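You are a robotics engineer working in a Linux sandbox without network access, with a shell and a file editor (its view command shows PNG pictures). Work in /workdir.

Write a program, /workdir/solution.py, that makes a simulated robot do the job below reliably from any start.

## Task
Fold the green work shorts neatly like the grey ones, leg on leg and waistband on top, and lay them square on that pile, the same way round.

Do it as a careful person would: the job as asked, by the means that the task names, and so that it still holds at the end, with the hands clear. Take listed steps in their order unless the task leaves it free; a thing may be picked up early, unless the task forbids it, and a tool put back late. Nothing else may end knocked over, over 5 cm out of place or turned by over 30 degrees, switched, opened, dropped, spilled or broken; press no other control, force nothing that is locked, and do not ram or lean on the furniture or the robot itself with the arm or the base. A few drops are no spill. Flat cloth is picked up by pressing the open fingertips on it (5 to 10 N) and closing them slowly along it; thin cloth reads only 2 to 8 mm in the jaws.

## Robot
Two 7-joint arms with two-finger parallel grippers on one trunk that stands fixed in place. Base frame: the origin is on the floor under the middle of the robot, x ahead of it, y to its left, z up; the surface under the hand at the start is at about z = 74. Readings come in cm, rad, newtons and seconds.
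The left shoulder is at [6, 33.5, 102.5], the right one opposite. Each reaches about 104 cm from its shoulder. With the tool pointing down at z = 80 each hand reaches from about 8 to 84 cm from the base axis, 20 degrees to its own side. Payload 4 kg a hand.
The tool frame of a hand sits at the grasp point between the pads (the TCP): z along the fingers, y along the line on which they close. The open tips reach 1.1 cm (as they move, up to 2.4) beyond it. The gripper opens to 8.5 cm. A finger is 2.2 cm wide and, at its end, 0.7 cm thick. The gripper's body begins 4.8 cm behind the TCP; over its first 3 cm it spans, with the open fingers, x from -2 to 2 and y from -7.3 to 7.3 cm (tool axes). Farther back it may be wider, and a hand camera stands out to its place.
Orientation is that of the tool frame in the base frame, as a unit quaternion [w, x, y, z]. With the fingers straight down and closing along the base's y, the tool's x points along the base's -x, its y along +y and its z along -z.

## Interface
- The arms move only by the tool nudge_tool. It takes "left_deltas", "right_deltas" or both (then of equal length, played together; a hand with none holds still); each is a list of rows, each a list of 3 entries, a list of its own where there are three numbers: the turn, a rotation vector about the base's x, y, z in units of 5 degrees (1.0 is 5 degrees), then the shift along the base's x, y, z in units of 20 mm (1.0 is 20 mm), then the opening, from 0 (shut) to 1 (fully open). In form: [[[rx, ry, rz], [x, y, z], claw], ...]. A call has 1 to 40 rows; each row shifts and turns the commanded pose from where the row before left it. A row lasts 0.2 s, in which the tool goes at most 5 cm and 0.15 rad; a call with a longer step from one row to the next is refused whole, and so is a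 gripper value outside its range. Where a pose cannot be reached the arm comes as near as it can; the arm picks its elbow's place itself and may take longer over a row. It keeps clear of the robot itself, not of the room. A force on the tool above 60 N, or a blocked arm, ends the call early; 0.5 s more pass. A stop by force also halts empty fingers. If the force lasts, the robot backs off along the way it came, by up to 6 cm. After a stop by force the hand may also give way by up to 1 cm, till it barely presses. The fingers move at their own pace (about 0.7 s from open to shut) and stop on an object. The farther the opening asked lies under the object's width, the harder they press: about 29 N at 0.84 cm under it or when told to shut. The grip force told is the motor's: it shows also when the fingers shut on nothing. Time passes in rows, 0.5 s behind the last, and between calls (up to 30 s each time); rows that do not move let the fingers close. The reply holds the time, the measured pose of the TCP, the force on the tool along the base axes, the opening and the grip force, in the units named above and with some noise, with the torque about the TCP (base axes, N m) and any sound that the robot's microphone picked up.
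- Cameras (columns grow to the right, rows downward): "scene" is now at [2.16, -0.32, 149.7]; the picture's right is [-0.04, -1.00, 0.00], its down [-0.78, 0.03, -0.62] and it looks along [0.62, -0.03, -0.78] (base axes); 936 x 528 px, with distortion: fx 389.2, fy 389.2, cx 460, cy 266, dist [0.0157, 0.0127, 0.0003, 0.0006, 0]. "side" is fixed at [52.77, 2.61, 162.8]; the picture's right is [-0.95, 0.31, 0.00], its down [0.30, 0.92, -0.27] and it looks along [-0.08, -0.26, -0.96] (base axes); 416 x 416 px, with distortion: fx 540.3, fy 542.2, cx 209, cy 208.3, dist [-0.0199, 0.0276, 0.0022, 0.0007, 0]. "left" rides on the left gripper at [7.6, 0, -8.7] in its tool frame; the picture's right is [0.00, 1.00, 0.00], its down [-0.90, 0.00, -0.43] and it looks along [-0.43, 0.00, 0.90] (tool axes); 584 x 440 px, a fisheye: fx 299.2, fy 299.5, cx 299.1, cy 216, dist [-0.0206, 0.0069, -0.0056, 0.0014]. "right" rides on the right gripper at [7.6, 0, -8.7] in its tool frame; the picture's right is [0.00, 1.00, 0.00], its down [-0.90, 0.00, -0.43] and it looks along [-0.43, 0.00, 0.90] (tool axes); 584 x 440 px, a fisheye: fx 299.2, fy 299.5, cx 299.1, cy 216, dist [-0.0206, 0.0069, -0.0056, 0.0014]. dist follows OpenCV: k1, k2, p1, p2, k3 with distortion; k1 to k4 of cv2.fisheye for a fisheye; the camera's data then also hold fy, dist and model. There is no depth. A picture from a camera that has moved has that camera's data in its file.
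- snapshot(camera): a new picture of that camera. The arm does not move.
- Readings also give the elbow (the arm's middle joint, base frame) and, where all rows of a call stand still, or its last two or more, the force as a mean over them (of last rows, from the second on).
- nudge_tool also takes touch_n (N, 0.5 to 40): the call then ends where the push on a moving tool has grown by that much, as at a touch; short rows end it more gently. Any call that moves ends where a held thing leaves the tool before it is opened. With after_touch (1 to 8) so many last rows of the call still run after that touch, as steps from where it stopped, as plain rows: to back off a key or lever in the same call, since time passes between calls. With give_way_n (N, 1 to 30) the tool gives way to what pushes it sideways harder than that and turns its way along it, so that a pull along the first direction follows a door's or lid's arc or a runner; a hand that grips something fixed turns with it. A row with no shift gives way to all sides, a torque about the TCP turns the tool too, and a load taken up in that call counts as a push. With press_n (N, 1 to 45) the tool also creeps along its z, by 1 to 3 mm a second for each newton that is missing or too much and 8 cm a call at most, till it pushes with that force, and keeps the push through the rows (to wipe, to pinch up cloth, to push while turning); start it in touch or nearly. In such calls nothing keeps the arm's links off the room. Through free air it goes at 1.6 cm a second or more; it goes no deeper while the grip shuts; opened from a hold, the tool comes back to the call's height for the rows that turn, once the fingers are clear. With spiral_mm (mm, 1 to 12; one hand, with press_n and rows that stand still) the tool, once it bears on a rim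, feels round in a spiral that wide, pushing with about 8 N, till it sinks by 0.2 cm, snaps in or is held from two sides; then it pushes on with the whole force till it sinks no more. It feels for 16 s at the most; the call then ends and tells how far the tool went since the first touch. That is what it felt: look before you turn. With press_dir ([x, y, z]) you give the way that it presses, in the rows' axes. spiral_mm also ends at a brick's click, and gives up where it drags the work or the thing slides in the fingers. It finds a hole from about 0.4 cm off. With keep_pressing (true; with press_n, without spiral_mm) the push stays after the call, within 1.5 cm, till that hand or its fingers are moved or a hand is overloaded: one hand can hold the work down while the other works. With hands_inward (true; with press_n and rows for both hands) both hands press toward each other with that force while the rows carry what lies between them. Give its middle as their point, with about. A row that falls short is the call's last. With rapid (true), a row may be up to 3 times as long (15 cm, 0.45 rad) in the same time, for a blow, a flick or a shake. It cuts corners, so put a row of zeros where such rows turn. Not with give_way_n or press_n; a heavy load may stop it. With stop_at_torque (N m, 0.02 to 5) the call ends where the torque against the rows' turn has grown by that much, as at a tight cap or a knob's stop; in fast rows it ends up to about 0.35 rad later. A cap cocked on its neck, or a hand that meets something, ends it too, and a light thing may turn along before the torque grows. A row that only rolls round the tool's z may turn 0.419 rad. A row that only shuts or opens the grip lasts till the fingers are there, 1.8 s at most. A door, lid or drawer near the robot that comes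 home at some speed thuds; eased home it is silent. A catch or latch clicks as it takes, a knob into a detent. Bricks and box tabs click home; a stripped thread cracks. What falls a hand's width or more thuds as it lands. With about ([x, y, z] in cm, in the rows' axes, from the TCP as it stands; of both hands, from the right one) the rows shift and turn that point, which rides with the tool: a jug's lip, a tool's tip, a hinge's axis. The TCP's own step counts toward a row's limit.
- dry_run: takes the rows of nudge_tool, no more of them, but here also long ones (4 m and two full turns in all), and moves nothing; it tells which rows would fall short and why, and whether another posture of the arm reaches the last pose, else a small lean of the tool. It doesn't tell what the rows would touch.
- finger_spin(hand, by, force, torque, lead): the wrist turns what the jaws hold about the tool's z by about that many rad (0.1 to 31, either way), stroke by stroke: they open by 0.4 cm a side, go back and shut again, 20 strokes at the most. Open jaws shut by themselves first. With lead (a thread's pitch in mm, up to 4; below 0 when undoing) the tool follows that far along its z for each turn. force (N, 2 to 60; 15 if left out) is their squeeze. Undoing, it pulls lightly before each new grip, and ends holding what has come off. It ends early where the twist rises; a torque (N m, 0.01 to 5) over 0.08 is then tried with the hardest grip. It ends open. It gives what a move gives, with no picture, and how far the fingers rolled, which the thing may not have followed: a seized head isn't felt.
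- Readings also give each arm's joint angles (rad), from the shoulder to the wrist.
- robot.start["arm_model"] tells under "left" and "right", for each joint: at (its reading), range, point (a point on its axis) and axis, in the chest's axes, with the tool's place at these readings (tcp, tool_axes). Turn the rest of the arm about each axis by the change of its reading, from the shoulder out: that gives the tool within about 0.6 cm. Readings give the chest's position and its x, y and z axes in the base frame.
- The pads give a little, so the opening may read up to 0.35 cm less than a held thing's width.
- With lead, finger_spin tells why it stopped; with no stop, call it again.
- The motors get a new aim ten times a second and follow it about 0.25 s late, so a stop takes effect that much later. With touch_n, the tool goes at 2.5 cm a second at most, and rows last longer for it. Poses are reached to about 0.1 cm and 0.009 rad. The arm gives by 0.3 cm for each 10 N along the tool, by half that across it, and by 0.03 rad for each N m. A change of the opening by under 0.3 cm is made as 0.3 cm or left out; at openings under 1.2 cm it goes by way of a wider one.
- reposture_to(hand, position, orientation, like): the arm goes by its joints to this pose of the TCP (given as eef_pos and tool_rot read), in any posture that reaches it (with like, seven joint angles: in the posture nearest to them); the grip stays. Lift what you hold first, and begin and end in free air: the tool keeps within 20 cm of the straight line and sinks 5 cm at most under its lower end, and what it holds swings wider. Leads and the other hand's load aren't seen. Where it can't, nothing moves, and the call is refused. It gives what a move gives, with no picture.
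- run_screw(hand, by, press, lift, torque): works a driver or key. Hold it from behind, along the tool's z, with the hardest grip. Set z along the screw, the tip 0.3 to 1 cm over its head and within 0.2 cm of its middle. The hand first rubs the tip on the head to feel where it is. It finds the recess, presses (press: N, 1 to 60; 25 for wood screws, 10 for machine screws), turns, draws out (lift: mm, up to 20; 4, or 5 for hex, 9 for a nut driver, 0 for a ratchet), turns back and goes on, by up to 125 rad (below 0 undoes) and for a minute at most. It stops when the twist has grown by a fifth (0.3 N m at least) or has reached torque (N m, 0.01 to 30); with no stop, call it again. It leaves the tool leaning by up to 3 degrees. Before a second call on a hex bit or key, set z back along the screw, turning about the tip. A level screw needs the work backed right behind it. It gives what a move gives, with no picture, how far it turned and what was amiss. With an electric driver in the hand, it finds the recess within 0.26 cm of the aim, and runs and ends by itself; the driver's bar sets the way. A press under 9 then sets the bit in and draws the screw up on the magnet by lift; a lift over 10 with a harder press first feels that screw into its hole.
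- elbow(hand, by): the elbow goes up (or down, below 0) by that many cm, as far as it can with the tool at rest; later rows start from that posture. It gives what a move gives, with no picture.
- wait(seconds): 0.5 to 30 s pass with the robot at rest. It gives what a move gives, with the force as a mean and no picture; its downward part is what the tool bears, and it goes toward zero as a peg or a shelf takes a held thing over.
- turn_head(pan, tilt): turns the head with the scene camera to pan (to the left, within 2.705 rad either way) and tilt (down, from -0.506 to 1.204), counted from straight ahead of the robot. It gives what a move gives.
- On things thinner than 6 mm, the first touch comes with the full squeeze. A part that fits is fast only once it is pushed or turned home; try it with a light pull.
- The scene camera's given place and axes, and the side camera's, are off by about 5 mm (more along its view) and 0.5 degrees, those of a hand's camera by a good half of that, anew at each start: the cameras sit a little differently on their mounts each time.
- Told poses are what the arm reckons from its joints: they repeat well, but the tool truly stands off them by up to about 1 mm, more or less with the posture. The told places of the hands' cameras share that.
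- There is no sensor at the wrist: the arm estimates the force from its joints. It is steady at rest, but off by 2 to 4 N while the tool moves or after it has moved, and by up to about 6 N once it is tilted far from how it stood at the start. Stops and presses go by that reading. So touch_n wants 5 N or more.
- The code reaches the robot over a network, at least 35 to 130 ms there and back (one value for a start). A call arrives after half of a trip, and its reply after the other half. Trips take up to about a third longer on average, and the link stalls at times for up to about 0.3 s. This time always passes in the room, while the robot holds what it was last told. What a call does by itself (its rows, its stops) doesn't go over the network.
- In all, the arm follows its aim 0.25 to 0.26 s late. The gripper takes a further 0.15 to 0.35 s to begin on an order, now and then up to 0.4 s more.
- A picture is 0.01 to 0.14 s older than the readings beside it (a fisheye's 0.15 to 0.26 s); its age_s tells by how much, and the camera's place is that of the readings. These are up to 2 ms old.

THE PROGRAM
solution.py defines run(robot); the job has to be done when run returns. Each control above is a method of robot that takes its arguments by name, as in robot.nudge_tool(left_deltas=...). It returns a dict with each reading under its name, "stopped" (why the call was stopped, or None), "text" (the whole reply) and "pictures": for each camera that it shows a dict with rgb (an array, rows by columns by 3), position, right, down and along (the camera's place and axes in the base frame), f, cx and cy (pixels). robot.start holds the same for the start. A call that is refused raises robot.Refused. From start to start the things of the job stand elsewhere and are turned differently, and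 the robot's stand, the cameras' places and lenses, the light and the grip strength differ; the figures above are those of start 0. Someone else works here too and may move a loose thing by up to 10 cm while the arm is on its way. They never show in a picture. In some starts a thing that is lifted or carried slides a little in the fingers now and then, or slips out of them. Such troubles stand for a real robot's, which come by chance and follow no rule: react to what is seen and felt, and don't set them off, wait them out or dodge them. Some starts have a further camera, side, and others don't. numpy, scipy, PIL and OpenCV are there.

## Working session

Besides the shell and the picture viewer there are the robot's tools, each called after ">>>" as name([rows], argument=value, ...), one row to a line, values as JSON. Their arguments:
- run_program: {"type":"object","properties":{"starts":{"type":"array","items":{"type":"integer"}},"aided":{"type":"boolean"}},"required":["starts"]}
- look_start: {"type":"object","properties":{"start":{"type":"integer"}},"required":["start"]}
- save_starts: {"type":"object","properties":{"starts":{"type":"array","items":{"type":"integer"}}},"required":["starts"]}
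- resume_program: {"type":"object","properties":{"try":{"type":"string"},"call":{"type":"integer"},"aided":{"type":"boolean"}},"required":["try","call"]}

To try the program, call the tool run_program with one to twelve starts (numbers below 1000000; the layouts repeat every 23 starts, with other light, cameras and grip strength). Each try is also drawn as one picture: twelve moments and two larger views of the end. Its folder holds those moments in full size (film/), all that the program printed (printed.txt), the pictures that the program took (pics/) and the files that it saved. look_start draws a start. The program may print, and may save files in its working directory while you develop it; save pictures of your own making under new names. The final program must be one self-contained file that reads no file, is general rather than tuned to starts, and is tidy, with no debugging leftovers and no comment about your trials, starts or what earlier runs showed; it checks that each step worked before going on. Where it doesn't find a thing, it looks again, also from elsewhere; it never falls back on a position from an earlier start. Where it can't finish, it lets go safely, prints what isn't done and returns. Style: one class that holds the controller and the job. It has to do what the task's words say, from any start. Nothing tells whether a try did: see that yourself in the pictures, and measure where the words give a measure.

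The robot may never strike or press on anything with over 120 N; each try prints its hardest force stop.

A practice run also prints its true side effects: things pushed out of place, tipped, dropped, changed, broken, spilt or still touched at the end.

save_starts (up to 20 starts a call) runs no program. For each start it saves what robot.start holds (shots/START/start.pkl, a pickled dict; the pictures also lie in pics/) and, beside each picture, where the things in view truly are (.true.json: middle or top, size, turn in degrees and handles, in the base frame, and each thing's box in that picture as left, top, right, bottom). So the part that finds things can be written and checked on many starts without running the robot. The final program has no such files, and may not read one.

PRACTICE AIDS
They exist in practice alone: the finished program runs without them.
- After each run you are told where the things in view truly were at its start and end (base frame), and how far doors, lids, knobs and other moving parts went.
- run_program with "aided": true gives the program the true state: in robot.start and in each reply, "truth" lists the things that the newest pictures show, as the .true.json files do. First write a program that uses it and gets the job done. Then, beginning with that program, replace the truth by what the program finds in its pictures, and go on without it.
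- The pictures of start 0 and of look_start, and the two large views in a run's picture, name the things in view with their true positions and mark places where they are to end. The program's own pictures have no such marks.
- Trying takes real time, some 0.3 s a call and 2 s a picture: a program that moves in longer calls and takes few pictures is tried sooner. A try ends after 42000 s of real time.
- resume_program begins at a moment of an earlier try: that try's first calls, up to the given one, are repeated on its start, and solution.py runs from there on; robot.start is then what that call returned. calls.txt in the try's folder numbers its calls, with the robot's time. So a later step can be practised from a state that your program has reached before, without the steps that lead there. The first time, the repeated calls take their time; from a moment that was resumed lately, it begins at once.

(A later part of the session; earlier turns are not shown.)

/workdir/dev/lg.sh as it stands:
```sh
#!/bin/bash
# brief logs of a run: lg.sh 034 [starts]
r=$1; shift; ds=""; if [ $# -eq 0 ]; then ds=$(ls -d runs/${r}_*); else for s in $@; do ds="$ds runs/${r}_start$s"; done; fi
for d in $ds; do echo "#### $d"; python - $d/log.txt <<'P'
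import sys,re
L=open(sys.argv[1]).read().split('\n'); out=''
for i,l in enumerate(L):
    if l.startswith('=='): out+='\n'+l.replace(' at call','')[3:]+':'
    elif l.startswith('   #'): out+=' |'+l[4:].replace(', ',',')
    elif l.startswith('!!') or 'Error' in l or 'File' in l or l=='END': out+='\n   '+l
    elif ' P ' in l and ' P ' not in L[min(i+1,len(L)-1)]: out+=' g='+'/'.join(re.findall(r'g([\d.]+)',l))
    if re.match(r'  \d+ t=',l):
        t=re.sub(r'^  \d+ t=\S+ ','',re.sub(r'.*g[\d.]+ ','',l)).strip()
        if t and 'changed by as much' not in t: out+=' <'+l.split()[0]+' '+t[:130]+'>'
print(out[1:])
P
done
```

>>> run_program(starts=[0,2,3,4,5,6,7,8,9,18,19,22], aided=true)

```text
start 0: the program ran to its end; ended at 316 s after 157 calls; force stops 0; side effects: none; picture: runs/064_start0/film.png
truly, at the start (base frame, cm): green shorts middle [58.8, -9.6, 77.3], its own corners (two of the hem, then the upper outer ends) [[53.9, -9.7, 74.1], [57.1, -21.0, 74.1], [68.1, -19.9, 74.4], [67.2, -4.8, 74.3]], the middle of its top edge [62.6, -16.6, 74.1], 19% lying open; notched end middle [48.2, 39.4, 82.5], turned -84.0 degrees; folded grey shorts middle [64.0, -49.4, 76.4], turned -83.0 degrees; folded grey shorts middle [62.3, -51.0, 74.8], turned -85.0 degrees; plain end middle [47.7, 44.2, 82.5], turned -84.0 degrees; sample box middle [66.5, 41.8, 82.6], turned -84.0 degrees
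truly, at the end (base frame, cm): green shorts middle [63.5, -46.5, 78.4], its own corners (two of the hem, then the upper outer ends) [[68.9, -61.5, 78.3], [73.8, -62.0, 77.9], [79.2, -49.4, 77.0], [78.0, -47.8, 81.1]], the middle of its top edge [76.8, -32.2, 79.3], 30% lying open; notched end middle [48.2, 39.4, 82.5], turned -84.0 degrees; plain end middle [47.7, 44.2, 82.5], turned -84.0 degrees; folded grey shorts middle [64.0, -49.4, 76.4], turned -83.0 degrees; folded grey shorts middle [62.3, -51.0, 74.8], turned -85.0 degrees; sample box middle [66.5, 41.8, 82.6], turned -84.0 degrees; plywood back middle [47.2, 62.4, 81.1], turned -84.0 degrees
Setback: the left hand has no cloth.
Setback: a move fell 8 cm short (stopped in row 22 (right hand): the arm was blocked; the commanded pose is now the measured one).

start 2: the program ran to its end; ended at 263 s after 125 calls; force stops 1, the hardest at 205 N; side effects: ws shorts is still touched; picture: runs/064_start2/film.png
truly, at the start (base frame, cm): green shorts middle [47.0, -20.7, 77.3], its own corners (two of the hem, then the upper outer ends) [[43.1, -17.7, 74.1], [38.5, -28.5, 74.1], [47.6, -34.5, 74.4], [56.5, -22.3, 74.3]], the middle of its top edge [45.5, -28.5, 74.1], 19% lying open; folded grey shorts middle [41.9, -68.7, 76.4], turned -92.0 degrees; folded grey shorts middle [40.0, -70.1, 74.8], turned -95.0 degrees; sample box middle [59.2, 20.8, 82.6], turned -93.0 degrees; notched end middle [40.7, 21.5, 82.5], turned -93.0 degrees; plain end middle [40.9, 26.3, 82.5], turned -93.0 degrees
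truly, at the end (base frame, cm): green shorts middle [52.4, -26.4, 74.9], its own corners (two of the hem, then the upper outer ends) [[75.5, -35.5, 75.5], [75.2, -36.8, 74.1], [49.5, -6.5, 74.1], [48.5, -6.9, 75.2]], the middle of its top edge [33.7, -10.7, 76.1], 41% lying open; folded grey shorts middle [41.9, -68.7, 76.4], turned -92.0 degrees; folded grey shorts middle [40.0, -70.1, 74.8], turned -95.0 degrees
The lower leg doesn't lie flat.
The lower leg doesn't lie flat.
The lower leg doesn't lie flat.
Setback: a move fell 3 cm short (stopped in row 1 (left hand): the force on the tool passed its limit at 205 N (the readings are from after the stop); the commanded pose is now the measured one).
Setback: a move fell 48 cm short (None).
Setback: a move fell 48 cm short (None).

start 3: the program ran to its end; ended at 270 s after 123 calls; force stops 0; side effects: none; picture: runs/064_start3/film.png
truly, at the start (base frame, cm): green shorts middle [58.3, -1.3, 77.3], its own corners (two of the hem, then the upper outer ends) [[53.4, -0.6, 74.1], [54.8, -12.3, 74.1], [65.8, -12.9, 74.4], [67.3, 2.1, 74.3]], the middle of its top edge [60.9, -8.8, 74.1], 19% lying open; notched end middle [47.0, 42.3, 82.5], turned -87.0 degrees; folded grey shorts middle [58.1, -47.2, 76.4], turned -86.0 degrees; plain end middle [46.7, 47.0, 82.5], turned -87.0 degrees; folded grey shorts middle [56.3, -48.8, 74.8], turned -88.0 degrees; sample box middle [65.4, 43.7, 82.6], turned -87.0 degrees
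truly, at the end (base frame, cm): green shorts middle [57.0, -45.4, 78.4], its own corners (two of the hem, then the upper outer ends) [[62.4, -61.1, 77.9], [67.2, -60.8, 78.3], [72.1, -49.8, 77.7], [71.4, -48.8, 80.3]], the middle of its top edge [70.8, -32.3, 79.6], 29% lying open; notched end middle [47.0, 42.3, 82.5], turned -87.0 degrees; plain end middle [46.7, 47.0, 82.5], turned -87.0 degrees; folded grey shorts middle [58.1, -47.2, 76.4], turned -86.0 degrees; folded grey shorts middle [56.3, -48.8, 74.8], turned -88.0 degrees; sample box middle [65.4, 43.7, 82.6], turned -87.0 degrees; plywood back middle [47.2, 65.2, 81.1], turned -87.0 degrees
The lower leg doesn't lie flat.
The lower leg doesn't lie flat.
The lower leg doesn't lie flat.

start 4: the program ran to its end; ended at 210 s after 92 calls; force stops 0; side effects: none; picture: runs/064_start4/film.png
truly, at the start (base frame, cm): green shorts middle [50.8, 9.0, 77.3], its own corners (two of the hem, then the upper outer ends) [[45.9, 8.5, 74.1], [50.0, -2.6, 74.1], [60.8, -0.6, 74.4], [58.8, 14.4, 74.3]], the middle of its top edge [55.1, 2.3, 74.1], 19% lying open; folded grey shorts middle [55.6, -37.0, 76.4], turned -79.0 degrees; folded grey shorts middle [54.0, -38.8, 74.8], turned -82.0 degrees; notched end middle [34.9, 50.7, 82.5], turned -81.0 degrees; sample box middle [53.1, 54.1, 82.6], turned -81.0 degrees; plain end middle [34.2, 55.5, 82.5], turned -81.0 degrees
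truly, at the end (base frame, cm): green shorts middle [54.0, -35.3, 78.3], its own corners (two of the hem, then the upper outer ends) [[65.4, -50.7, 78.3], [62.2, -48.9, 77.4], [68.5, -37.1, 79.9], [68.3, -38.4, 78.2]], the middle of its top edge [65.1, -20.4, 77.4], 30% lying open; notched end middle [34.9, 50.7, 82.5], turned -81.0 degrees; folded grey shorts middle [55.6, -37.0, 76.4], turned -79.0 degrees; folded grey shorts middle [54.0, -38.8, 74.8], turned -82.0 degrees; sample box middle [53.1, 54.1, 82.6], turned -81.0 degrees

start 5: the program ran to its end; ended at 192 s after 111 calls; force stops 0; side effects: ws shorts on the floor; picture: runs/064_start5/film.png
truly, at the start (base frame, cm): green shorts middle [62.2, 38.5, 77.3], its own corners (two of the hem, then the upper outer ends) [[57.3, 37.9, 74.1], [61.6, 27.0, 74.1], [72.4, 29.2, 74.4], [70.0, 44.1, 74.3]], the middle of its top edge [66.6, 31.9, 74.1], 18% lying open; notched end middle [35.9, 70.8, 82.5], turned -57.0 degrees; plain end middle [33.3, 74.8, 82.5], turned -57.0 degrees; sample box middle [51.3, 81.1, 82.6], turned -57.0 degrees; plywood back middle [24.8, 90.9, 81.1], turned -57.0 degrees
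truly, at the end (base frame, cm): green shorts middle [44.1, 26.5, 2.2], its own corners (two of the hem, then the upper outer ends) [[27.7, 14.1, 0.1], [53.4, 27.2, 0.1], [45.0, 30.4, 0.2], [46.9, 45.0, 4.0]], the middle of its top edge [49.3, 32.5, 0.6], 31% lying open; notched end middle [35.9, 70.8, 82.5], turned -57.0 degrees; plain end middle [33.3, 74.8, 82.5], turned -57.0 degrees; folded grey shorts middle [89.6, -1.6, 76.4], turned -56.0 degrees; folded grey shorts middle [88.9, -3.9, 74.8], turned -59.0 degrees; sample box middle [51.3, 81.1, 82.6], turned -57.0 degrees; plywood back middle [24.8, 90.9, 81.1], turned -57.0 degrees
Setback: the cloth is not where it was.
Setback: the shorts are not in sight.
Setback: the shorts are not in sight.

start 6: the program ran to its end; ended at 184 s after 91 calls; force stops 0; side effects: none; picture: runs/064_start6/film.png
truly, at the start (base frame, cm): green shorts middle [62.7, 0.9, 77.3], its own corners (two of the hem, then the upper outer ends) [[58.1, 2.4, 74.1], [57.4, -9.4, 74.1], [68.1, -11.9, 74.4], [72.2, 2.7, 74.3]], the middle of its top edge [64.1, -6.9, 74.1], 19% lying open; folded grey shorts middle [53.4, -44.6, 76.4], turned -100.0 degrees; folded grey shorts middle [51.2, -45.7, 74.8], turned -103.0 degrees; notched end middle [65.2, 44.8, 82.5], turned -102.0 degrees
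truly, at the end (base frame, cm): green shorts middle [52.8, -42.2, 78.5], its own corners (two of the hem, then the upper outer ends) [[58.3, -61.1, 77.6], [53.2, -52.3, 77.4], [66.5, -49.4, 79.6], [65.7, -51.2, 77.9]], the middle of its top edge [69.1, -33.3, 77.3], 30% lying open; notched end middle [65.2, 44.8, 82.5], turned -102.0 degrees; folded grey shorts middle [53.4, -44.6, 76.4], turned -100.0 degrees; folded grey shorts middle [51.2, -45.7, 74.8], turned -103.0 degrees; sample box middle [83.4, 41.5, 82.6], turned -102.0 degrees

start 7: the program ran to its end; ended at 245 s after 125 calls; force stops 0; side effects: none; picture: runs/064_start7/film.png
truly, at the start (base frame, cm): green shorts middle [63.3, -1.3, 77.3], its own corners (two of the hem, then the upper outer ends) [[58.6, 0.1, 74.1], [58.0, -11.6, 74.1], [68.7, -14.1, 74.4], [72.8, 0.4, 74.3]], the middle of its top edge [64.6, -9.2, 74.1], 18% lying open; folded grey shorts middle [65.0, -45.4, 76.4], turned -79.0 degrees; notched end middle [43.9, 42.3, 82.5], turned -80.0 degrees; folded grey shorts middle [63.4, -47.1, 74.8], turned -82.0 degrees; plain end middle [43.1, 47.0, 82.5], turned -80.0 degrees; sample box middle [62.0, 45.8, 82.6], turned -80.0 degrees
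truly, at the end (base frame, cm): green shorts middle [63.6, -43.0, 78.5], its own corners (two of the hem, then the upper outer ends) [[69.6, -58.9, 78.1], [75.7, -57.5, 77.7], [77.9, -46.4, 77.8], [77.5, -43.8, 80.9]], the middle of its top edge [75.1, -27.3, 78.5], 30% lying open; notched end middle [43.9, 42.3, 82.5], turned -80.0 degrees; plain end middle [43.1, 47.0, 82.5], turned -80.0 degrees; folded grey shorts middle [65.0, -45.4, 76.4], turned -79.0 degrees; folded grey shorts middle [63.4, -47.1, 74.8], turned -82.0 degrees; sample box middle [62.0, 45.8, 82.6], turned -80.0 degrees; plywood back middle [41.5, 65.1, 81.1], turned -80.0 degrees

start 8: the program ran to its end; ended at 331 s after 177 calls; force stops 0; side effects: ws shorts is still touched; picture: runs/064_start8/film.png
truly, at the start (base frame, cm): green shorts middle [58.7, -36.0, 77.3], its own corners (two of the hem, then the upper outer ends) [[54.4, -33.7, 74.1], [51.7, -45.2, 74.1], [61.8, -49.5, 74.4], [68.3, -35.9, 74.3]], the middle of its top edge [58.6, -43.9, 74.1], 19% lying open; notched end middle [51.7, 8.8, 82.5], turned -99.0 degrees; plain end middle [52.5, 13.5, 82.5], turned -99.0 degrees; sample box middle [70.0, 6.2, 82.6], turned -99.0 degrees
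truly, at the end (base frame, cm): green shorts middle [59.8, -31.9, 76.9], its own corners (two of the hem, then the upper outer ends) [[54.9, -39.2, 76.2], [62.4, -42.5, 74.2], [62.0, -33.3, 74.1], [65.7, -21.4, 74.4]], the middle of its top edge [62.9, -27.7, 74.4], 20% lying open; folded grey shorts middle [43.5, -81.0, 76.4], turned -98.0 degrees; folded grey shorts middle [41.4, -82.2, 74.8], turned -101.0 degrees
Setback: the left hand cannot get at [81.0, -31.0, 75.0].

start 9: the program ran to its end; ended at 182 s after 89 calls; force stops 0; side effects: none; picture: runs/064_start9/film.png
truly, at the start (base frame, cm): green shorts middle [56.8, 3.2, 77.3], its own corners (two of the hem, then the upper outer ends) [[52.0, 2.5, 74.1], [56.5, -8.4, 74.1], [67.2, -6.0, 74.4], [64.7, 8.9, 74.3]], the middle of its top edge [61.4, -3.3, 74.1], 19% lying open; notched end middle [39.2, 41.8, 82.5], turned -77.0 degrees; plain end middle [38.2, 46.5, 82.5], turned -77.0 degrees; folded grey shorts middle [65.3, -44.5, 76.4], turned -76.0 degrees; folded grey shorts middle [63.8, -46.4, 74.8], turned -79.0 degrees; sample box middle [57.2, 46.3, 82.6], turned -77.0 degrees
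truly, at the end (base frame, cm): green shorts middle [64.1, -41.8, 78.4], its own corners (two of the hem, then the upper outer ends) [[77.4, -56.2, 77.5], [73.5, -58.2, 78.8], [78.3, -41.9, 80.2], [78.8, -42.4, 78.9]], the middle of its top edge [73.7, -25.1, 77.4], 30% lying open; notched end middle [39.2, 41.8, 82.5], turned -77.0 degrees; plain end middle [38.2, 46.5, 82.5], turned -77.0 degrees; folded grey shorts middle [65.3, -44.5, 76.4], turned -76.0 degrees; folded grey shorts middle [63.8, -46.4, 74.8], turned -79.0 degrees; sample box middle [57.2, 46.3, 82.6], turned -77.0 degrees; plywood back middle [35.6, 64.5, 81.1], turned -77.0 degrees

start 18: the program ran to its end; ended at 333 s after 171 calls; force stops 0; side effects: ws shorts is still touched; picture: runs/064_start18/film.png
truly, at the start (base frame, cm): green shorts middle [62.0, 29.3, 77.3], its own corners (two of the hem, then the upper outer ends) [[57.5, 27.6, 74.1], [64.2, 18.0, 74.1], [74.2, 22.7, 74.4], [68.4, 36.6, 74.3]], the middle of its top edge [67.9, 24.0, 74.1], 19% lying open; sample box middle [43.3, 68.5, 82.6], turned -55.0 degrees; notched end middle [28.4, 57.5, 82.5], turned -55.0 degrees; plain end middle [25.6, 61.4, 82.5], turned -55.0 degrees
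truly, at the end (base frame, cm): green shorts middle [49.9, 33.9, 83.0], its own corners (two of the hem, then the upper outer ends) [[68.0, 16.2, 76.0], [58.4, 40.9, 74.1], [41.9, 39.3, 108.5], [35.7, 44.0, 80.1]], the middle of its top edge [41.1, 40.8, 98.8], 21% lying open; folded grey shorts middle [85.4, -12.4, 76.4], turned -54.0 degrees; folded grey shorts middle [84.7, -14.7, 74.8], turned -56.0 degrees; notched end middle [28.4, 57.5, 82.5], turned -55.0 degrees; plain end middle [25.6, 61.4, 82.5], turned -55.0 degrees; sample box middle [43.3, 68.5, 82.6], turned -55.0 degrees
Setback: the shorts don't lie square on the pile.

start 19: the program ran to its end; ended at 331 s after 147 calls; force stops 0; side effects: ws shorts is still touched; picture: runs/064_start19/film.png
truly, at the start (base frame, cm): green shorts middle [51.5, -25.6, 77.3], its own corners (two of the hem, then the upper outer ends) [[47.5, -22.9, 74.1], [43.6, -34.0, 74.1], [53.2, -39.4, 74.4], [61.2, -26.5, 74.3]], the middle of its top edge [50.7, -33.5, 74.1], 18% lying open; notched end middle [53.6, 15.2, 82.5], turned -104.0 degrees; folded grey shorts middle [38.1, -73.6, 76.4], turned -103.0 degrees; folded grey shorts middle [35.9, -74.6, 74.8], turned -105.0 degrees; plain end middle [54.8, 19.9, 82.5], turned -104.0 degrees; sample box middle [71.7, 11.2, 82.6], turned -104.0 degrees
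truly, at the end (base frame, cm): green shorts middle [49.3, -29.4, 75.0], its own corners (two of the hem, then the upper outer ends) [[69.0, -48.3, 75.5], [68.0, -45.3, 77.1], [50.0, -8.4, 76.6], [50.8, -8.2, 74.6]], the middle of its top edge [33.7, -9.9, 74.6], 42% lying open; folded grey shorts middle [38.1, -73.6, 76.4], turned -103.0 degrees; folded grey shorts middle [35.9, -74.6, 74.8], turned -105.0 degrees; sample box middle [71.7, 11.2, 82.6], turned -104.0 degrees
The lower leg doesn't lie flat.
The lower leg doesn't lie flat.
The lower leg doesn't lie flat.
The lower leg doesn't lie flat.
The lower leg doesn't lie flat.
The lower leg doesn't lie flat.

start 22: the program ran to its end; ended at 344 s after 162 calls; force stops 0; side effects: ws shorts is still touched; picture: runs/064_start22/film.png
truly, at the start (base frame, cm): green shorts middle [54.2, -21.9, 77.3], its own corners (two of the hem, then the upper outer ends) [[50.0, -19.4, 74.1], [46.7, -30.7, 74.1], [56.6, -35.5, 74.4], [63.9, -22.2, 74.3]], the middle of its top edge [53.8, -29.8, 74.1], 19% lying open; notched end middle [46.3, 18.1, 82.5], turned -93.0 degrees; sample box middle [64.8, 17.6, 82.6], turned -93.0 degrees; plain end middle [46.5, 22.9, 82.5], turned -93.0 degrees
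truly, at the end (base frame, cm): green shorts middle [57.4, -24.9, 75.9], its own corners (two of the hem, then the upper outer ends) [[41.0, -55.8, 76.6], [84.9, -9.1, 75.2], [43.2, -8.0, 83.3], [51.0, -22.1, 74.3]], the middle of its top edge [55.7, -13.3, 74.2], 49% lying open; notched end middle [46.3, 18.1, 82.5], turned -93.0 degrees; plain end middle [46.5, 22.9, 82.5], turned -93.0 degrees; sample box middle [64.8, 17.6, 82.6], turned -93.0 degrees
Setback: the shorts don't lie square on the pile.
```

```bash
cd /workdir; bash dev/lg.sh 064 | sed -E 's/<[0-9]+ J[^>]*>//g' | cut -c1-330
```

```text
#### runs/064_start0
survey 0 t=0: | work [10.0,-33.4] 4.0 54.0 pile [11.7,-60.8] 1.0
take_corner 5 t=9: | tip [68.6,-3.9] [67.8,-3.7] -158.1 g=0.6
take_lowest 16 t=27: <20 stopped in row 6 (left hand): the held thing left the tool; the commanded pose is now the measured one stopped in row 6 (left hand>
   !! FAIL the left hand has no cloth
recover 20 t=36:
take_corner 21 t=37: | tip [87.4,-15.2] [87.0,-15.0] -147.9 g=0.63
take_lowest 32 t=58: | tip [78.8,-18.9] [79.2,-18.9] 163.9 g=0.33
stretch 44 t=84: | drape 43.0 9.5 42.5 24.5 1274.2 | drape 51.6 7.0 37.5 21.5 1355.5
take_apex 50 t=92: | tip [71.0,17.3] [70.8,19.5] -157.7 g=0.45
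stretch 60 t=112: <62 stopped in row 22 (right hand): the arm was blocked; the commanded pose is now the measured one>
   !! FAIL a move fell 8 cm short (stopped in row 22 (right hand): the arm was blocked; the commanded pose is now the measured one)
recover 62 t=118:
take_lowest 62 t=118: | tip [74.0,2.3] [73.2,1.9] -108.3 g=0.45
stretch 76 t=143: | drape 43.0 14.5 40.0 34.5 1308.2 | drape 55.0 9.0 37.0 38.5 1490.5
take_waist 82 t=153: | tip [75.2,12.5] [72.0,16.9] -112.2 | tip [72.0,16.9] [72.0,16.9] -111.4 g=0.69
stretch 94 t=176: | drape 43.0 11.5 45.5 18.5 1206.8 | drape 53.5 8.0 44.0 16.5 1237.2
take_apex 100 t=186: | tip [87.0,13.7] [86.0,13.5] -148.1 g=0.33
stretch 110 t=209: | drape 43.0 -2.0 53.0 21.5 1508.5
turn_over 114 t=218:
take_seam 116 t=228: | tip [55.6,16.4] [51.8,15.4] -124.8 [77.0,-24.5] [77.0,-24.7] 138.4 | tip [51.8,15.4] [51.4,15.2] -124.1 g=0.36/0.21 | span 45.9
lay_again 128 t=246:
fold_legs 131 t=259: | close [17.3,24.6] [31.9,-19.5] 46.5 [-0.1,-0.4,-0.7,-1.3]
check_legs 136 t=266: | half 1125.5 [0.1,1.9] [0.6,0.9] [-0.6,0.5] [-1.4,-0.5] [-1.5,0.5] [0.8,1.3] [-0.4,0.4] [-1.4,0.3] [-0.6,0.4]
take_middle 141 t=276: | middle -30.0 35.0 20.2 g=0.48/0.93
lay_on_pile 146 t=289: | swing 0 [3.5,-2.8] | parcel 22.5 570.0
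check_pile 152 t=304: | final [0.7,0.6] -0.0 27.3 29.6 1.0 edges [[0.2,1.1],[0.9,0.6]] out 0.7 727.3
   END
#### runs/064_start18
survey 0 t=0: | work [11.0,-33.1] 0.0 53.0 pile [11.0,-60.1] 0.8
take_corner 5 t=10: | tip [69.0,38.2] [68.4,37.8] -141.0 g=0.31
take_lowest 16 t=27: | tip [81.8,10.4] [80.0,9.2] 142.3 g=0.36
stretch 28 t=48: | drape 43.0 12.5 48.5 26.0 1256.8 | drape 54.4 8.0 45.0 22.5 1358.2
take_apex 34 t=57: | tip [77.6,31.4] [75.8,30.8] -157.5 g=0.29
stretch 44 t=79: | drape 43.1 -1.0 51.0 19.0 1422.0
turn_over 48 t=87:
take_seam 50 t=97: | tip [49.2,41.8] [47.6,40.4] -99.7 [86.0,13.8] [85.2,13.8] 174.3 g=0.48/0.29 | span 44.4
lay_again 60 t=114:
fold_legs 63 t=126: | close [14.2,23.6] [26.4,-22.3] 47.5 [0.1,-0.5,-1.4,-0.9]
check_legs 68 t=135: | half 1200.5 [0.1,1.4] [0.6,1.1] [0.7,1.1] [-0.2,0.6] [-0.6,0.8] [0.5,0.7] [-0.2,2.0] [-0.1,0.6] [-0.2,1.2]
take_middle 73 t=143: | middle -50.0 35.0 17.3 g=0.65/0.72
lay_on_pile 78 t=158: | swing 0 [3.5,-2.8] | parcel 20.0 526.5
check_pile 84 t=172: | final [2.2,1.4] -2.8 26.6 32.8 -2.3 edges [[0.7,-2.2],[1.5,0.8]] out 0.9 762.0
   !! FAIL the shorts don't lie square on the pile
recover 87 t=180:
take_corner 88 t=181: | tip [100.7,-23.5] [99.7,-23.3] 152.5 g=0.6
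take_lowest 99 t=199: | tip [58.4,23.6] [56.4,23.6] -66.6 g=0.79
stretch 111 t=223: | drape 42.9 1.5 13.0 8.5 447.8
take_lowest 115 t=229: | tip [59.2,17.0] [55.8,14.6] 99.4 | tip [55.8,14.6] [56.4,14.8] 103.5 g=0.36
stretch 131 t=259: | drape 40.7 -1.5 22.0 18.0 928.8
take_lowest 135 t=266: | tip [66.0,23.0] [70.6,24.6] -56.1 | tip [70.6,24.6] [70.4,24.6] -55.7 g=0.72
stretch 151 t=296: | drape 42.8 6.5 39.5 13.5 962.2 | drape 48.5 3.5 32.5 27.5 994.0
take_lowest 157 t=304: | tip [69.8,17.2] [68.2,15.8] 150.8 g=0.36
stretch 171 t=333:
   END
#### runs/064_start19
survey 0 t=0: | work [14.0,-35.5] 20.0 47.0 pile [10.7,-60.9] 0.1
take_corner 5 t=11: | tip [62.6,-26.5] [62.0,-26.3] 159.7 g=0.32
take_lowest 16 t=28: | tip [52.8,-37.9] [53.2,-39.5] 110.3 g=0.48
stretch 28 t=55: | drape 43.0 13.0 51.0 26.0 1284.0 | drape 55.0 8.5 45.0 23.0 1421.5
take_apex 34 t=64: | tip [83.2,-27.5] [82.8,-25.3] -177.1 g=0.36
stretch 44 t=88: | drape 42.9 0.0 52.5 22.5 1455.5
turn_over 48 t=95:
take_seam 50 t=105: | tip [49.5,-6.7] [47.5,-5.7] -121.6 [68.8,-48.6] [68.8,-48.0] 133.9 g=0.96/0.32 | span 45.6
lay_again 60 t=124:
fold_legs 63 t=136: | close [15.8,23.1] [28.6,-22.6] 47.4 [-0.6,-1.2,-2.3,-4.4]
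lay_again 66 t=140:
fold_legs 69 t=153: | close [13.1,22.0] [27.6,-24.5] 48.7 [0.2,-0.9,-2.9,-5.6]
lay_again 72 t=157: 
fold_legs 75 t=169: | close [14.8,21.0] [28.8,-25.6] 48.7 [0.3,-0.7,-1.8,-4.7]
stretch 78 t=173: | drape 43.0 0.5 50.0 21.0 1750.2
turn_over 81 t=179:
take_seam 83 t=190: | tip [49.5,-6.7] [55.7,-8.9] -134.7 [68.8,-48.6] [69.6,-53.4] 135.5 | tip [55.7,-8.9] [55.3,-8.7] -134.5 [69.6,-53.4] [69.6,-53.2] 134.0 g=0.8/0.32 | span 45.0
lay_again 96 t=207:
fold_legs 99 t=219: | close [17.2,19.5] [27.6,-23.9] 44.6 [-0.8,-0.8,-1.4,-1.6]
lay_again 102 t=222:
fold_legs 105 t=235: | close [17.6,20.9] [31.1,-22.3] 45.2 [-0.9,-1.2,-1.4,-2.2]
lay_again 108 t=238:
fold_legs 111 t=250: | close [17.4,21.1] [30.6,-22.4] 45.5 [-1.0,-1.3,-1.8,-2.7]
stretch 114 t=253: | drape 43.0 4.0 56.5 23.5 1795.8
turn_over 117 t=259: 
take_seam 119 t=269: | tip [49.5,-6.7] [51.5,-8.5] -132.6 [68.8,-48.6] [70.0,-50.4] 141.7 g=0.68/0.24 | span 44.3
lay_again 129 t=286:
fold_legs 132 t=298: | close [16.9,23.6] [28.1,-21.9] 46.8 [0.3,0.1,-0.5,-0.8]
check_legs 137 t=306: | half 1128.2 [-0.1,0.9] [0.5,0.7] [0.2,0.4] [-1.1,0.0] [-1.4,-0.3] [0.0,0.6] [-0.6,1.7] [-1.0,0.5] [-0.3,0.5]
take_middle 142 t=316: | middle -40.0 50.0 18.5 g=0.44/0.76
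lay_on_pile 147 t=331:
   END
#### runs/064_start2
survey 0 t=0: | work [22.0,-35.9] 20.0 51.0 pile [11.0,-59.8] 0.6
take_corner 5 t=10: | tip [58.1,-22.6] [57.7,-22.0] 157.8 g=0.36
take_lowest 16 t=28: | tip [48.1,-35.6] [49.3,-35.8] 104.9 g=0.79
stretch 28 t=53: | drape 42.8 12.0 50.0 27.5 1365.5 | drape 54.0 8.5 46.0 24.0 1515.5
take_apex 34 t=61: | tip [75.9,-17.6] [76.7,-13.8] -158.8 | tip [76.7,-13.8] [76.7,-13.8] -156.5 g=0.33
stretch 46 t=86: | drape 42.8 -1.0 54.0 22.5 1520.2
turn_over 50 t=93: 
take_seam 52 t=104: | tip [48.8,-3.0] [46.0,-1.8] -110.0 [75.0,-41.0] [73.2,-39.4] 145.6 g=0.89/0.4 | span 44.5
lay_again 62 t=120:  
fold_legs 65 t=133: | close [15.2,22.3] [27.6,-24.1] 48.1 [0.2,-0.8,-1.9,-4.7]
lay_again 68 t=137:  
fold_legs 71 t=150: | close [14.5,22.7] [27.5,-23.9] 48.4 [0.5,-0.4,-2.1,-4.9]
lay_again 74 t=154:  
fold_legs 77 t=167: | close [15.5,22.6] [27.5,-23.7] 47.9 [0.3,-0.5,-2.1,-4.8]
stretch 80 t=171: | drape 42.9 -0.5 56.5 20.5 1989.5
turn_over 83 t=178: 
take_seam 85 t=189: | tip [48.8,-3.0] [53.2,-3.6] -133.9 [75.0,-41.0] [74.0,-44.6] 145.4 | tip [53.2,-3.6] [53.2,-3.6] -136.2 [74.0,-44.6] [74.2,-44.4] 148.9 g=0.33/0.36 | span 44.4
lay_again 98 t=205:  
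fold_legs 101 t=218: | close [15.1,22.8] [28.8,-20.9] 45.8 [-0.6,-0.7,-0.7,-0.9]
check_legs 106 t=228: | half 1129.2 [0.4,1.9] [0.3,1.0] [-0.3,0.2] [-0.8,-0.4] [-1.0,0.0] [-0.1,0.4] [-0.2,1.3] [-1.1,0.3] [-1.1,0.5]
take_middle 111 t=238: | middle -50.0 50.0 18.3 g=0.49/0.69
lay_on_pile 116 t=253: | swing 0 [3.5,-2.8] <117 stopped in row 1 (left hand): the force on the tool passed its limit at 205 N (the readings are from after the stop); the commande>
   !! FAIL a move fell 3 cm short (stopped in row 1 (left hand): the force on the tool passed its limit at 205 N (the readings are from after the stop); the commanded pose is now the measured one)
recover 117 t=253:
take_lowest 117 t=253: <119 left hand out of reach, approached as far as the arm can: row 6 (row 6: the arm would meet the other arm; short by 2.1 cm and 0.12> <120 left hand out of reach, approached as far as the arm can: row 1 (row 1: the arm would meet the other arm; short by 1.4 cm and 0.05>
   !! FAIL a move fell 48 cm short (None)
recover 120 t=259:
take_lowest 121 t=260: <122 left hand out of reach, approached as far as the arm can: row 1 (row 1: the arm would meet the other arm; short by 1.4 cm and 0.07>
   !! FAIL a move fell 48 cm short (None)
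recover 122 t=261:
take_lowest 123 t=262: <124 left hand out of reach, approached as far as the arm can: row 1 (row 1: the arm would meet the other arm; short by 1.4 cm and 0.07>
   !! FAIL a move fell 48 cm short (None)
   END
#### runs/064_start22
survey 0 t=0: | work [15.0,-35.0] 18.0 49.0 pile [11.3,-60.0] 1.5
take_corner 5 t=10: | tip [65.7,-22.4] [65.3,-21.8] 162.9 g=0.28
take_lowest 16 t=27: | tip [59.6,-40.4] [59.6,-40.2] 138.1 g=0.4
stretch 28 t=54: | drape 43.0 16.0 49.0 26.5 1152.2 | drape 55.0 10.5 43.5 23.5 1303.5
take_apex 34 t=64: | tip [84.2,-19.4] [83.2,-14.8] -156.0 | tip [83.2,-14.8] [83.2,-15.0] -155.8 g=0.28
stretch 46 t=86: | drape 42.9 -1.0 53.5 21.0 1561.8
turn_over 50 t=95:
take_seam 52 t=105: | tip [49.3,-4.9] [47.1,-3.7] -115.7 [73.9,-44.0] [73.9,-43.2] 149.4 g=0.85/0.25 | span 45.9
lay_again 62 t=117:
fold_legs 65 t=129: | close [16.9,24.1] [29.7,-21.6] 47.5 [0.3,-0.2,-0.2,-0.5]
check_legs 70 t=138: | half 1162.0 [0.5,1.3] [0.3,0.6] [0.4,1.0] [-0.6,0.1] [-0.8,0.6] [-0.2,0.4] [0.5,1.6] [-1.1,0.0] [-0.3,0.6]
take_middle 75 t=148: | middle -50.0 50.0 19.9 g=0.65/0.88
lay_on_pile 80 t=167: | swing 8 [3.5,-2.8] | parcel 24.0 562.8
check_pile 86 t=183: | final [1.1,2.9] -1.4 25.0 29.8 0.5 edges [[0.4,2.4],[-1.2,2.7]] out 1.0 721.8
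   !! FAIL the shorts don't lie square on the pile
recover 90 t=206:
take_corner 91 t=207: | tip [62.0,-71.7] [61.2,-71.5] 145.2 g=0.8
take_lowest 102 t=223: | tip [72.0,-30.6] [71.6,-30.0] -167.3 g=0.33
stretch 114 t=246: | drape 43.0 2.5 20.0 42.5 1179.5
hand_over 118 t=253: | tip [43.8,-42.0] [42.4,-42.2] 43.1 g=0.85
take_lowest 134 t=289: | tip [67.8,-24.0] [67.8,-23.2] 148.5 g=1.07
stretch 146 t=312: | drape 43.0 8.5 37.5 23.0 1067.8 | drape 50.5 6.5 37.5 22.0 1266.8
take_apex 152 t=322: | tip [81.8,-19.0] [81.6,-18.6] 160.0 g=0.47
stretch 162 t=344:
   END
#### runs/064_start3
survey 0 t=0: | work [12.0,-34.4] 6.0 56.0 pile [11.0,-60.8] 0.9
take_corner 5 t=9: | tip [68.6,3.3] [68.0,3.3] -164.6 g=0.46
take_lowest 16 t=24: | tip [62.3,-17.0] [61.3,-17.4] 117.6 g=0.65
stretch 28 t=45: | drape 43.0 8.0 47.5 23.5 1306.5 | drape 50.1 5.0 46.5 22.0 1377.8
take_apex 34 t=55: | tip [86.9,5.8] [86.3,7.0] -169.0 g=0.46
stretch 44 t=74: | drape 43.0 -0.5 48.0 20.0 1524.0
turn_over 48 t=82:
take_seam 50 t=93: | tip [54.3,18.4] [53.1,18.4] -117.5 [75.0,-22.9] [73.8,-23.5] 142.8 g=0.49/0.27 | span 44.8
lay_again 60 t=107:
fold_legs 63 t=119: | close [15.3,24.8] [28.5,-20.5] 47.2 [0.3,0.0,-0.5,-2.8]
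lay_again 66 t=122:
fold_legs 69 t=135: | close [15.8,24.3] [28.9,-20.6] 46.7 [0.0,-0.2,-1.0,-3.4]
lay_again 72 t=138:
fold_legs 75 t=150: | close [16.4,24.2] [29.2,-20.8] 46.8 [0.1,-0.1,-0.8,-3.0]
stretch 78 t=153: | drape 42.8 1.5 56.5 23.5 1670.2
turn_over 81 t=158:
take_seam 83 t=169: | tip [54.3,18.4] [55.5,19.6] -129.3 [75.0,-22.9] [75.2,-23.5] 139.9 g=0.72/0.3 | span 45.5
lay_again 93 t=185:
fold_legs 96 t=199: | close [17.7,23.2] [30.2,-21.4] 46.3 [0.4,0.4,0.2,-0.5]
check_legs 101 t=208: | half 1096.2 [-0.0,1.4] [0.2,0.8] [-0.6,-0.1] [-1.5,-0.5] [-1.7,-0.1] [-0.1,0.1] [-0.3,0.6] [-0.9,-0.4] [-0.6,0.3]
take_middle 106 t=217: | middle -20.0 35.0 19.5 g=0.68/0.68
lay_on_pile 111 t=232: | swing 0 [3.5,-2.8] | parcel 23.0 622.0
check_pile 117 t=247: | final [-0.3,-1.2] 0.3 26.7 28.3 2.3 edges [[-0.7,0.4],[-0.6,-0.4]] out 1.1 691.2
   END
#### runs/064_start4
survey 0 t=0: | work [23.0,-34.9] 6.0 58.0 pile [11.1,-61.8] 0.9
take_corner 5 t=9: | tip [60.4,15.5] [59.4,15.7] -153.7 g=0.44
take_lowest 16 t=29:    | tip [60.7,-7.1] [61.3,-8.7] 111.4    g=0.51 
stretch 28 t=55:  | drape 43.0 13.0 50.5 27.0 1298.5 | drape 54.9 8.5 46.0 23.5 1430.0
take_apex 34 t=64: | tip [80.3,24.7] [79.1,23.1] -160.1 g=0.4
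stretch 44 t=85: | drape 43.1 -0.5 52.5 19.5 1572.2
turn_over 48 t=93:
take_seam 50 t=104: | tip [55.6,30.2] [55.4,28.0] -114.9 [80.5,-8.7] [78.3,-13.5] 140.8 | tip [78.3,-13.5] [78.3,-13.1] 152.6 g=0.47/0.44 | span 45.2
lay_again 62 t=124:
fold_legs 65 t=137: | close [14.9,24.9] [27.8,-20.1] 46.8 [-0.1,-0.2,-0.7,-1.1]
check_legs 70 t=146: | half 1099.0 [-0.5,0.9] [0.4,0.8] [-0.3,0.2] [-0.9,-0.1] [-1.1,0.1] [-0.0,0.3] [-0.8,0.8] [-1.2,0.1] [-0.7,0.6]
take_middle 75 t=154: | middle -20.0 35.0 18.8 g=0.65/1.04
lay_on_pile 80 t=168: | swing 0 [3.5,-2.8] | parcel 21.5 605.2
check_pile 86 t=184: | final [0.1,0.0] -0.1 25.0 30.2 0.2 edges [[-0.2,-0.8],[-1.1,-0.0]] out 1.0 690.7
   END
#### runs/064_start5
survey 0 t=0: | work [7.0,-31.1] 0.0 52.0 pile [12.9,-58.2] -0.0
take_corner 5 t=11: | tip [71.1,45.0] [70.7,45.2] -152.9 g=0.4
take_lowest 16 t=27: | tip [75.5,18.4] [75.1,20.2] 166.6 g=0.4
stretch 28 t=48: | drape 42.9 14.0 46.5 26.0 1269.2 | drape 55.1 8.0 45.5 22.0 1372.2
take_apex 34 t=59: | tip [77.9,25.2] [75.7,26.2] 169.7 g=0.36
stretch 44 t=79: | drape 42.7 -1.0 23.0 20.0 1353.0
take_lowest 48 t=86: | tip [50.1,28.2] [49.3,29.8] -51.7 g=0.5
stretch 62 t=115: | drape 42.9 13.0 46.5 24.0 1137.5 | drape 55.0 8.0 44.5 19.5 1323.8
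take_apex 68 t=124: | tip [76.9,31.2] [75.9,32.6] -168.1 g=0.32
stretch 78 t=144: | drape 42.9 -0.5 53.5 23.5 1451.2
turn_over 82 t=152:
take_seam 84 t=162:
   !! FAIL the cloth is not where it was
recover 88 t=172:
take_corner 89 t=173:
   !! FAIL the shorts are not in sight
recover 96 t=181:
take_corner 97 t=182:
   !! FAIL the shorts are not in sight
recover 103 t=186:
take_corner 104 t=188:
   !! FAIL the shorts are not in sight
   END
#### runs/064_start6
survey 0 t=0: | work [9.0,-32.8] 2.0 51.0 pile [11.8,-59.7] 1.4
take_corner 5 t=9: | tip [73.3,3.9] [72.9,3.9] -172.4 g=0.65
take_lowest 16 t=26: | tip [64.6,-15.1] [64.0,-15.7] 94.0 g=0.68
stretch 28 t=52: | drape 43.0 7.5 47.0 23.0 1267.5 | drape 49.4 5.5 47.0 21.5 1348.8
take_apex 34 t=61: | tip [92.0,2.5] [91.4,3.1] 165.2 g=0.76
stretch 44 t=80: | drape 43.0 0.5 48.0 19.5 1465.5
turn_over 48 t=88:
take_seam 50 t=99: | tip [64.7,20.0] [61.5,19.6] -134.2 [70.8,-25.8] [66.6,-26.8] 112.4 | tip [66.6,-26.8] [66.8,-26.6] 114.9 g=0.53/0.76 | span 44.5
lay_again 62 t=115:
fold_legs 65 t=127: | close [14.5,24.5] [28.0,-21.2] 47.7 [0.5,0.2,-0.2,-1.4]
check_legs 70 t=136: | half 1182.6 [0.0,1.2] [0.1,0.6] [0.1,0.5] [-0.2,0.5] [-0.5,1.1] [0.7,0.9] [-0.3,1.4] [-0.2,1.3] [-0.0,1.1]
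take_middle 75 t=145: | middle 0.0 20.0 21.8 g=0.99/0.99
lay_on_pile 80 t=158: | swing 0 [3.5,-2.8] | parcel 23.5 618.5
check_pile 86 t=173: | final [-0.3,-0.0] -0.8 27.1 30.0 -0.1 edges [[-0.9,-0.3],[-0.4,0.2]] out 0.7 743.5
   END
#### runs/064_start7
survey 0 t=0: | work [12.0,-33.9] 6.0 56.0 pile [10.7,-59.8] 0.6
take_corner 5 t=9: | tip [73.9,1.7] [70.9,0.5] -139.8 g=0.59
take_lowest 16 t=26: | tip [78.3,-7.6] [77.1,-7.8] 125.0 g=0.33
stretch 28 t=50: | drape 42.9 4.0 31.5 16.0 866.0
take_lowest 32 t=56: | tip [77.3,7.6] [74.9,7.6] -135.3 g=0.4
stretch 46 t=85: | drape 42.9 21.0 41.0 40.0 1040.8 | drape 55.0 16.5 42.0 42.0 1369.2
take_waist 52 t=94: | tip [88.9,18.2] [88.3,18.4] -121.0 g=0.49
stretch 62 t=112: | drape 42.9 14.0 46.0 24.0 1271.0 | drape 55.1 9.5 43.5 20.0 1221.5
take_apex 68 t=121: | tip [80.7,19.8] [78.9,20.2] -140.0 g=0.33
stretch 78 t=142: | drape 42.8 -2.0 54.0 22.5 1636.5
turn_over 82 t=151:
take_seam 84 t=162: | tip [54.5,19.4] [47.3,19.6] -104.0 [79.7,-19.2] [76.5,-17.8] 149.4 | tip [47.3,19.6] [47.5,19.6] -106.5 g=0.26/0.26 | span 45.5
lay_again 96 t=176:
fold_legs 99 t=190: | close [17.4,22.6] [30.1,-23.0] 47.3 [0.1,0.1,-0.4,-1.3]
check_legs 104 t=197: | half 1113.2 [0.1,1.6] [-0.3,0.6] [-0.6,0.3] [-1.2,-0.7] [-1.4,0.3] [0.4,0.8] [-0.6,1.2] [-1.6,-0.9] [-0.4,0.5]
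take_middle 109 t=207: | middle -30.0 35.0 19.5 g=0.4/0.79
lay_on_pile 114 t=220: | swing 0 [3.5,-2.8] | parcel 22.0 629.2
check_pile 120 t=234: | final [0.9,1.0] -0.5 25.9 29.9 -1.3 edges [[-0.0,0.4],[-0.4,0.8]] out 0.9 717.2
   END
#### runs/064_start8
survey 0 t=0: | work [13.0,-34.3] 20.0 43.0 pile [10.7,-60.5] 0.3
take_corner 5 t=10: | tip [70.0,-35.7] [68.0,-37.1] -147.8 g=0.4
take_lowest 16 t=28: | tip [67.4,-37.5] [65.2,-36.9] 126.4 g=0.64
stretch 28 t=51: | drape 42.8 0.5 39.5 21.5 1153.8
take_lowest 32 t=58:
   !! FAIL the left hand cannot get at [81.0, -31.0, 75.0]
recover 40 t=74:
take_lowest 41 t=75: | tip [80.4,-27.7] [79.6,-27.9] -159.2 g=1.0
stretch 53 t=96: | drape 42.9 11.5 43.5 36.0 1405.0 | drape 53.6 6.5 40.5 33.0 1533.0
take_apex 59 t=106: | tip [66.0,-65.5] [63.8,-65.5] 125.5 g=0.56
stretch 69 t=123: | drape 43.0 11.5 15.5 46.0 1017.2 | drape 53.5 4.5 15.5 45.0 1242.5
hand_over 75 t=132: | tip [39.8,-46.1] [39.8,-46.1] 63.9 g=0.72
take_lowest 91 t=166: | tip [38.0,-25.9] [37.4,-26.3] 36.5 g=0.96
stretch 103 t=188: | drape 42.8 3.0 27.0 26.5 1097.2
take_lowest 107 t=195: | tip [57.6,-32.9] [56.0,-31.7] -135.7 g=1.08
stretch 121 t=222: | drape 42.9 9.5 37.0 23.0 1100.2 | drape 51.3 2.5 27.5 28.0 1266.5
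take_lowest 127 t=230:
put_down 127 t=230:
take_corner 134 t=247: | tip [42.0,-33.1] [41.8,-31.7] -54.6 g=0.52
take_lowest 145 t=266: | tip [45.8,-34.7] [45.0,-34.7] 46.9 g=0.68
stretch 157 t=292: | drape 42.8 0.0 31.0 45.0 1339.2
hand_over 161 t=300: | tip [44.0,-47.1] [43.4,-46.9] 36.1 g=0.6
take_lowest 177 t=331:
   END
#### runs/064_start9
survey 0 t=0: | work [14.0,-34.1] 6.0 58.0 pile [11.6,-60.1] 0.6
take_corner 5 t=9: | tip [65.9,9.9] [65.3,10.1] -149.5 g=0.31
take_lowest 16 t=25: | tip [69.9,-6.9] [69.3,-7.1] 167.7 g=0.41
stretch 28 t=47: | drape 42.9 9.5 46.0 25.0 1261.2 | drape 51.5 6.0 45.0 23.0 1377.8
take_apex 34 t=55: | tip [84.5,13.1] [82.7,13.9] -149.7 g=0.31
stretch 44 t=75: | drape 42.9 -2.5 53.0 21.0 1455.2
turn_over 48 t=83:
take_seam 50 t=94: | tip [52.4,19.9] [51.4,20.5] -114.2 [80.0,-17.1] [79.8,-16.9] 152.4 g=0.41/0.24 | span 45.1
lay_again 60 t=110:
fold_legs 63 t=123: | close [15.8,25.3] [30.9,-19.1] 46.9 [-0.0,0.2,-0.4,-0.6]
check_legs 68 t=132: | half 1108.4 [0.2,1.2] [0.1,0.2] [-0.1,0.6] [-1.2,-0.2] [-1.4,-0.1] [-0.2,0.3] [-0.0,1.0] [-1.6,-1.0] [-0.8,0.4]
take_middle 73 t=141: | middle -30.0 50.0 19.8 g=0.36/0.65
lay_on_pile 78 t=156: | swing 0 [3.5,-2.8] | parcel 24.0 627.2
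check_pile 84 t=171: | final [1.2,1.7] -1.0 25.9 31.3 -4.9 edges [[0.4,-0.4],[-0.1,1.6]] out 0.5 730.4
   END
```

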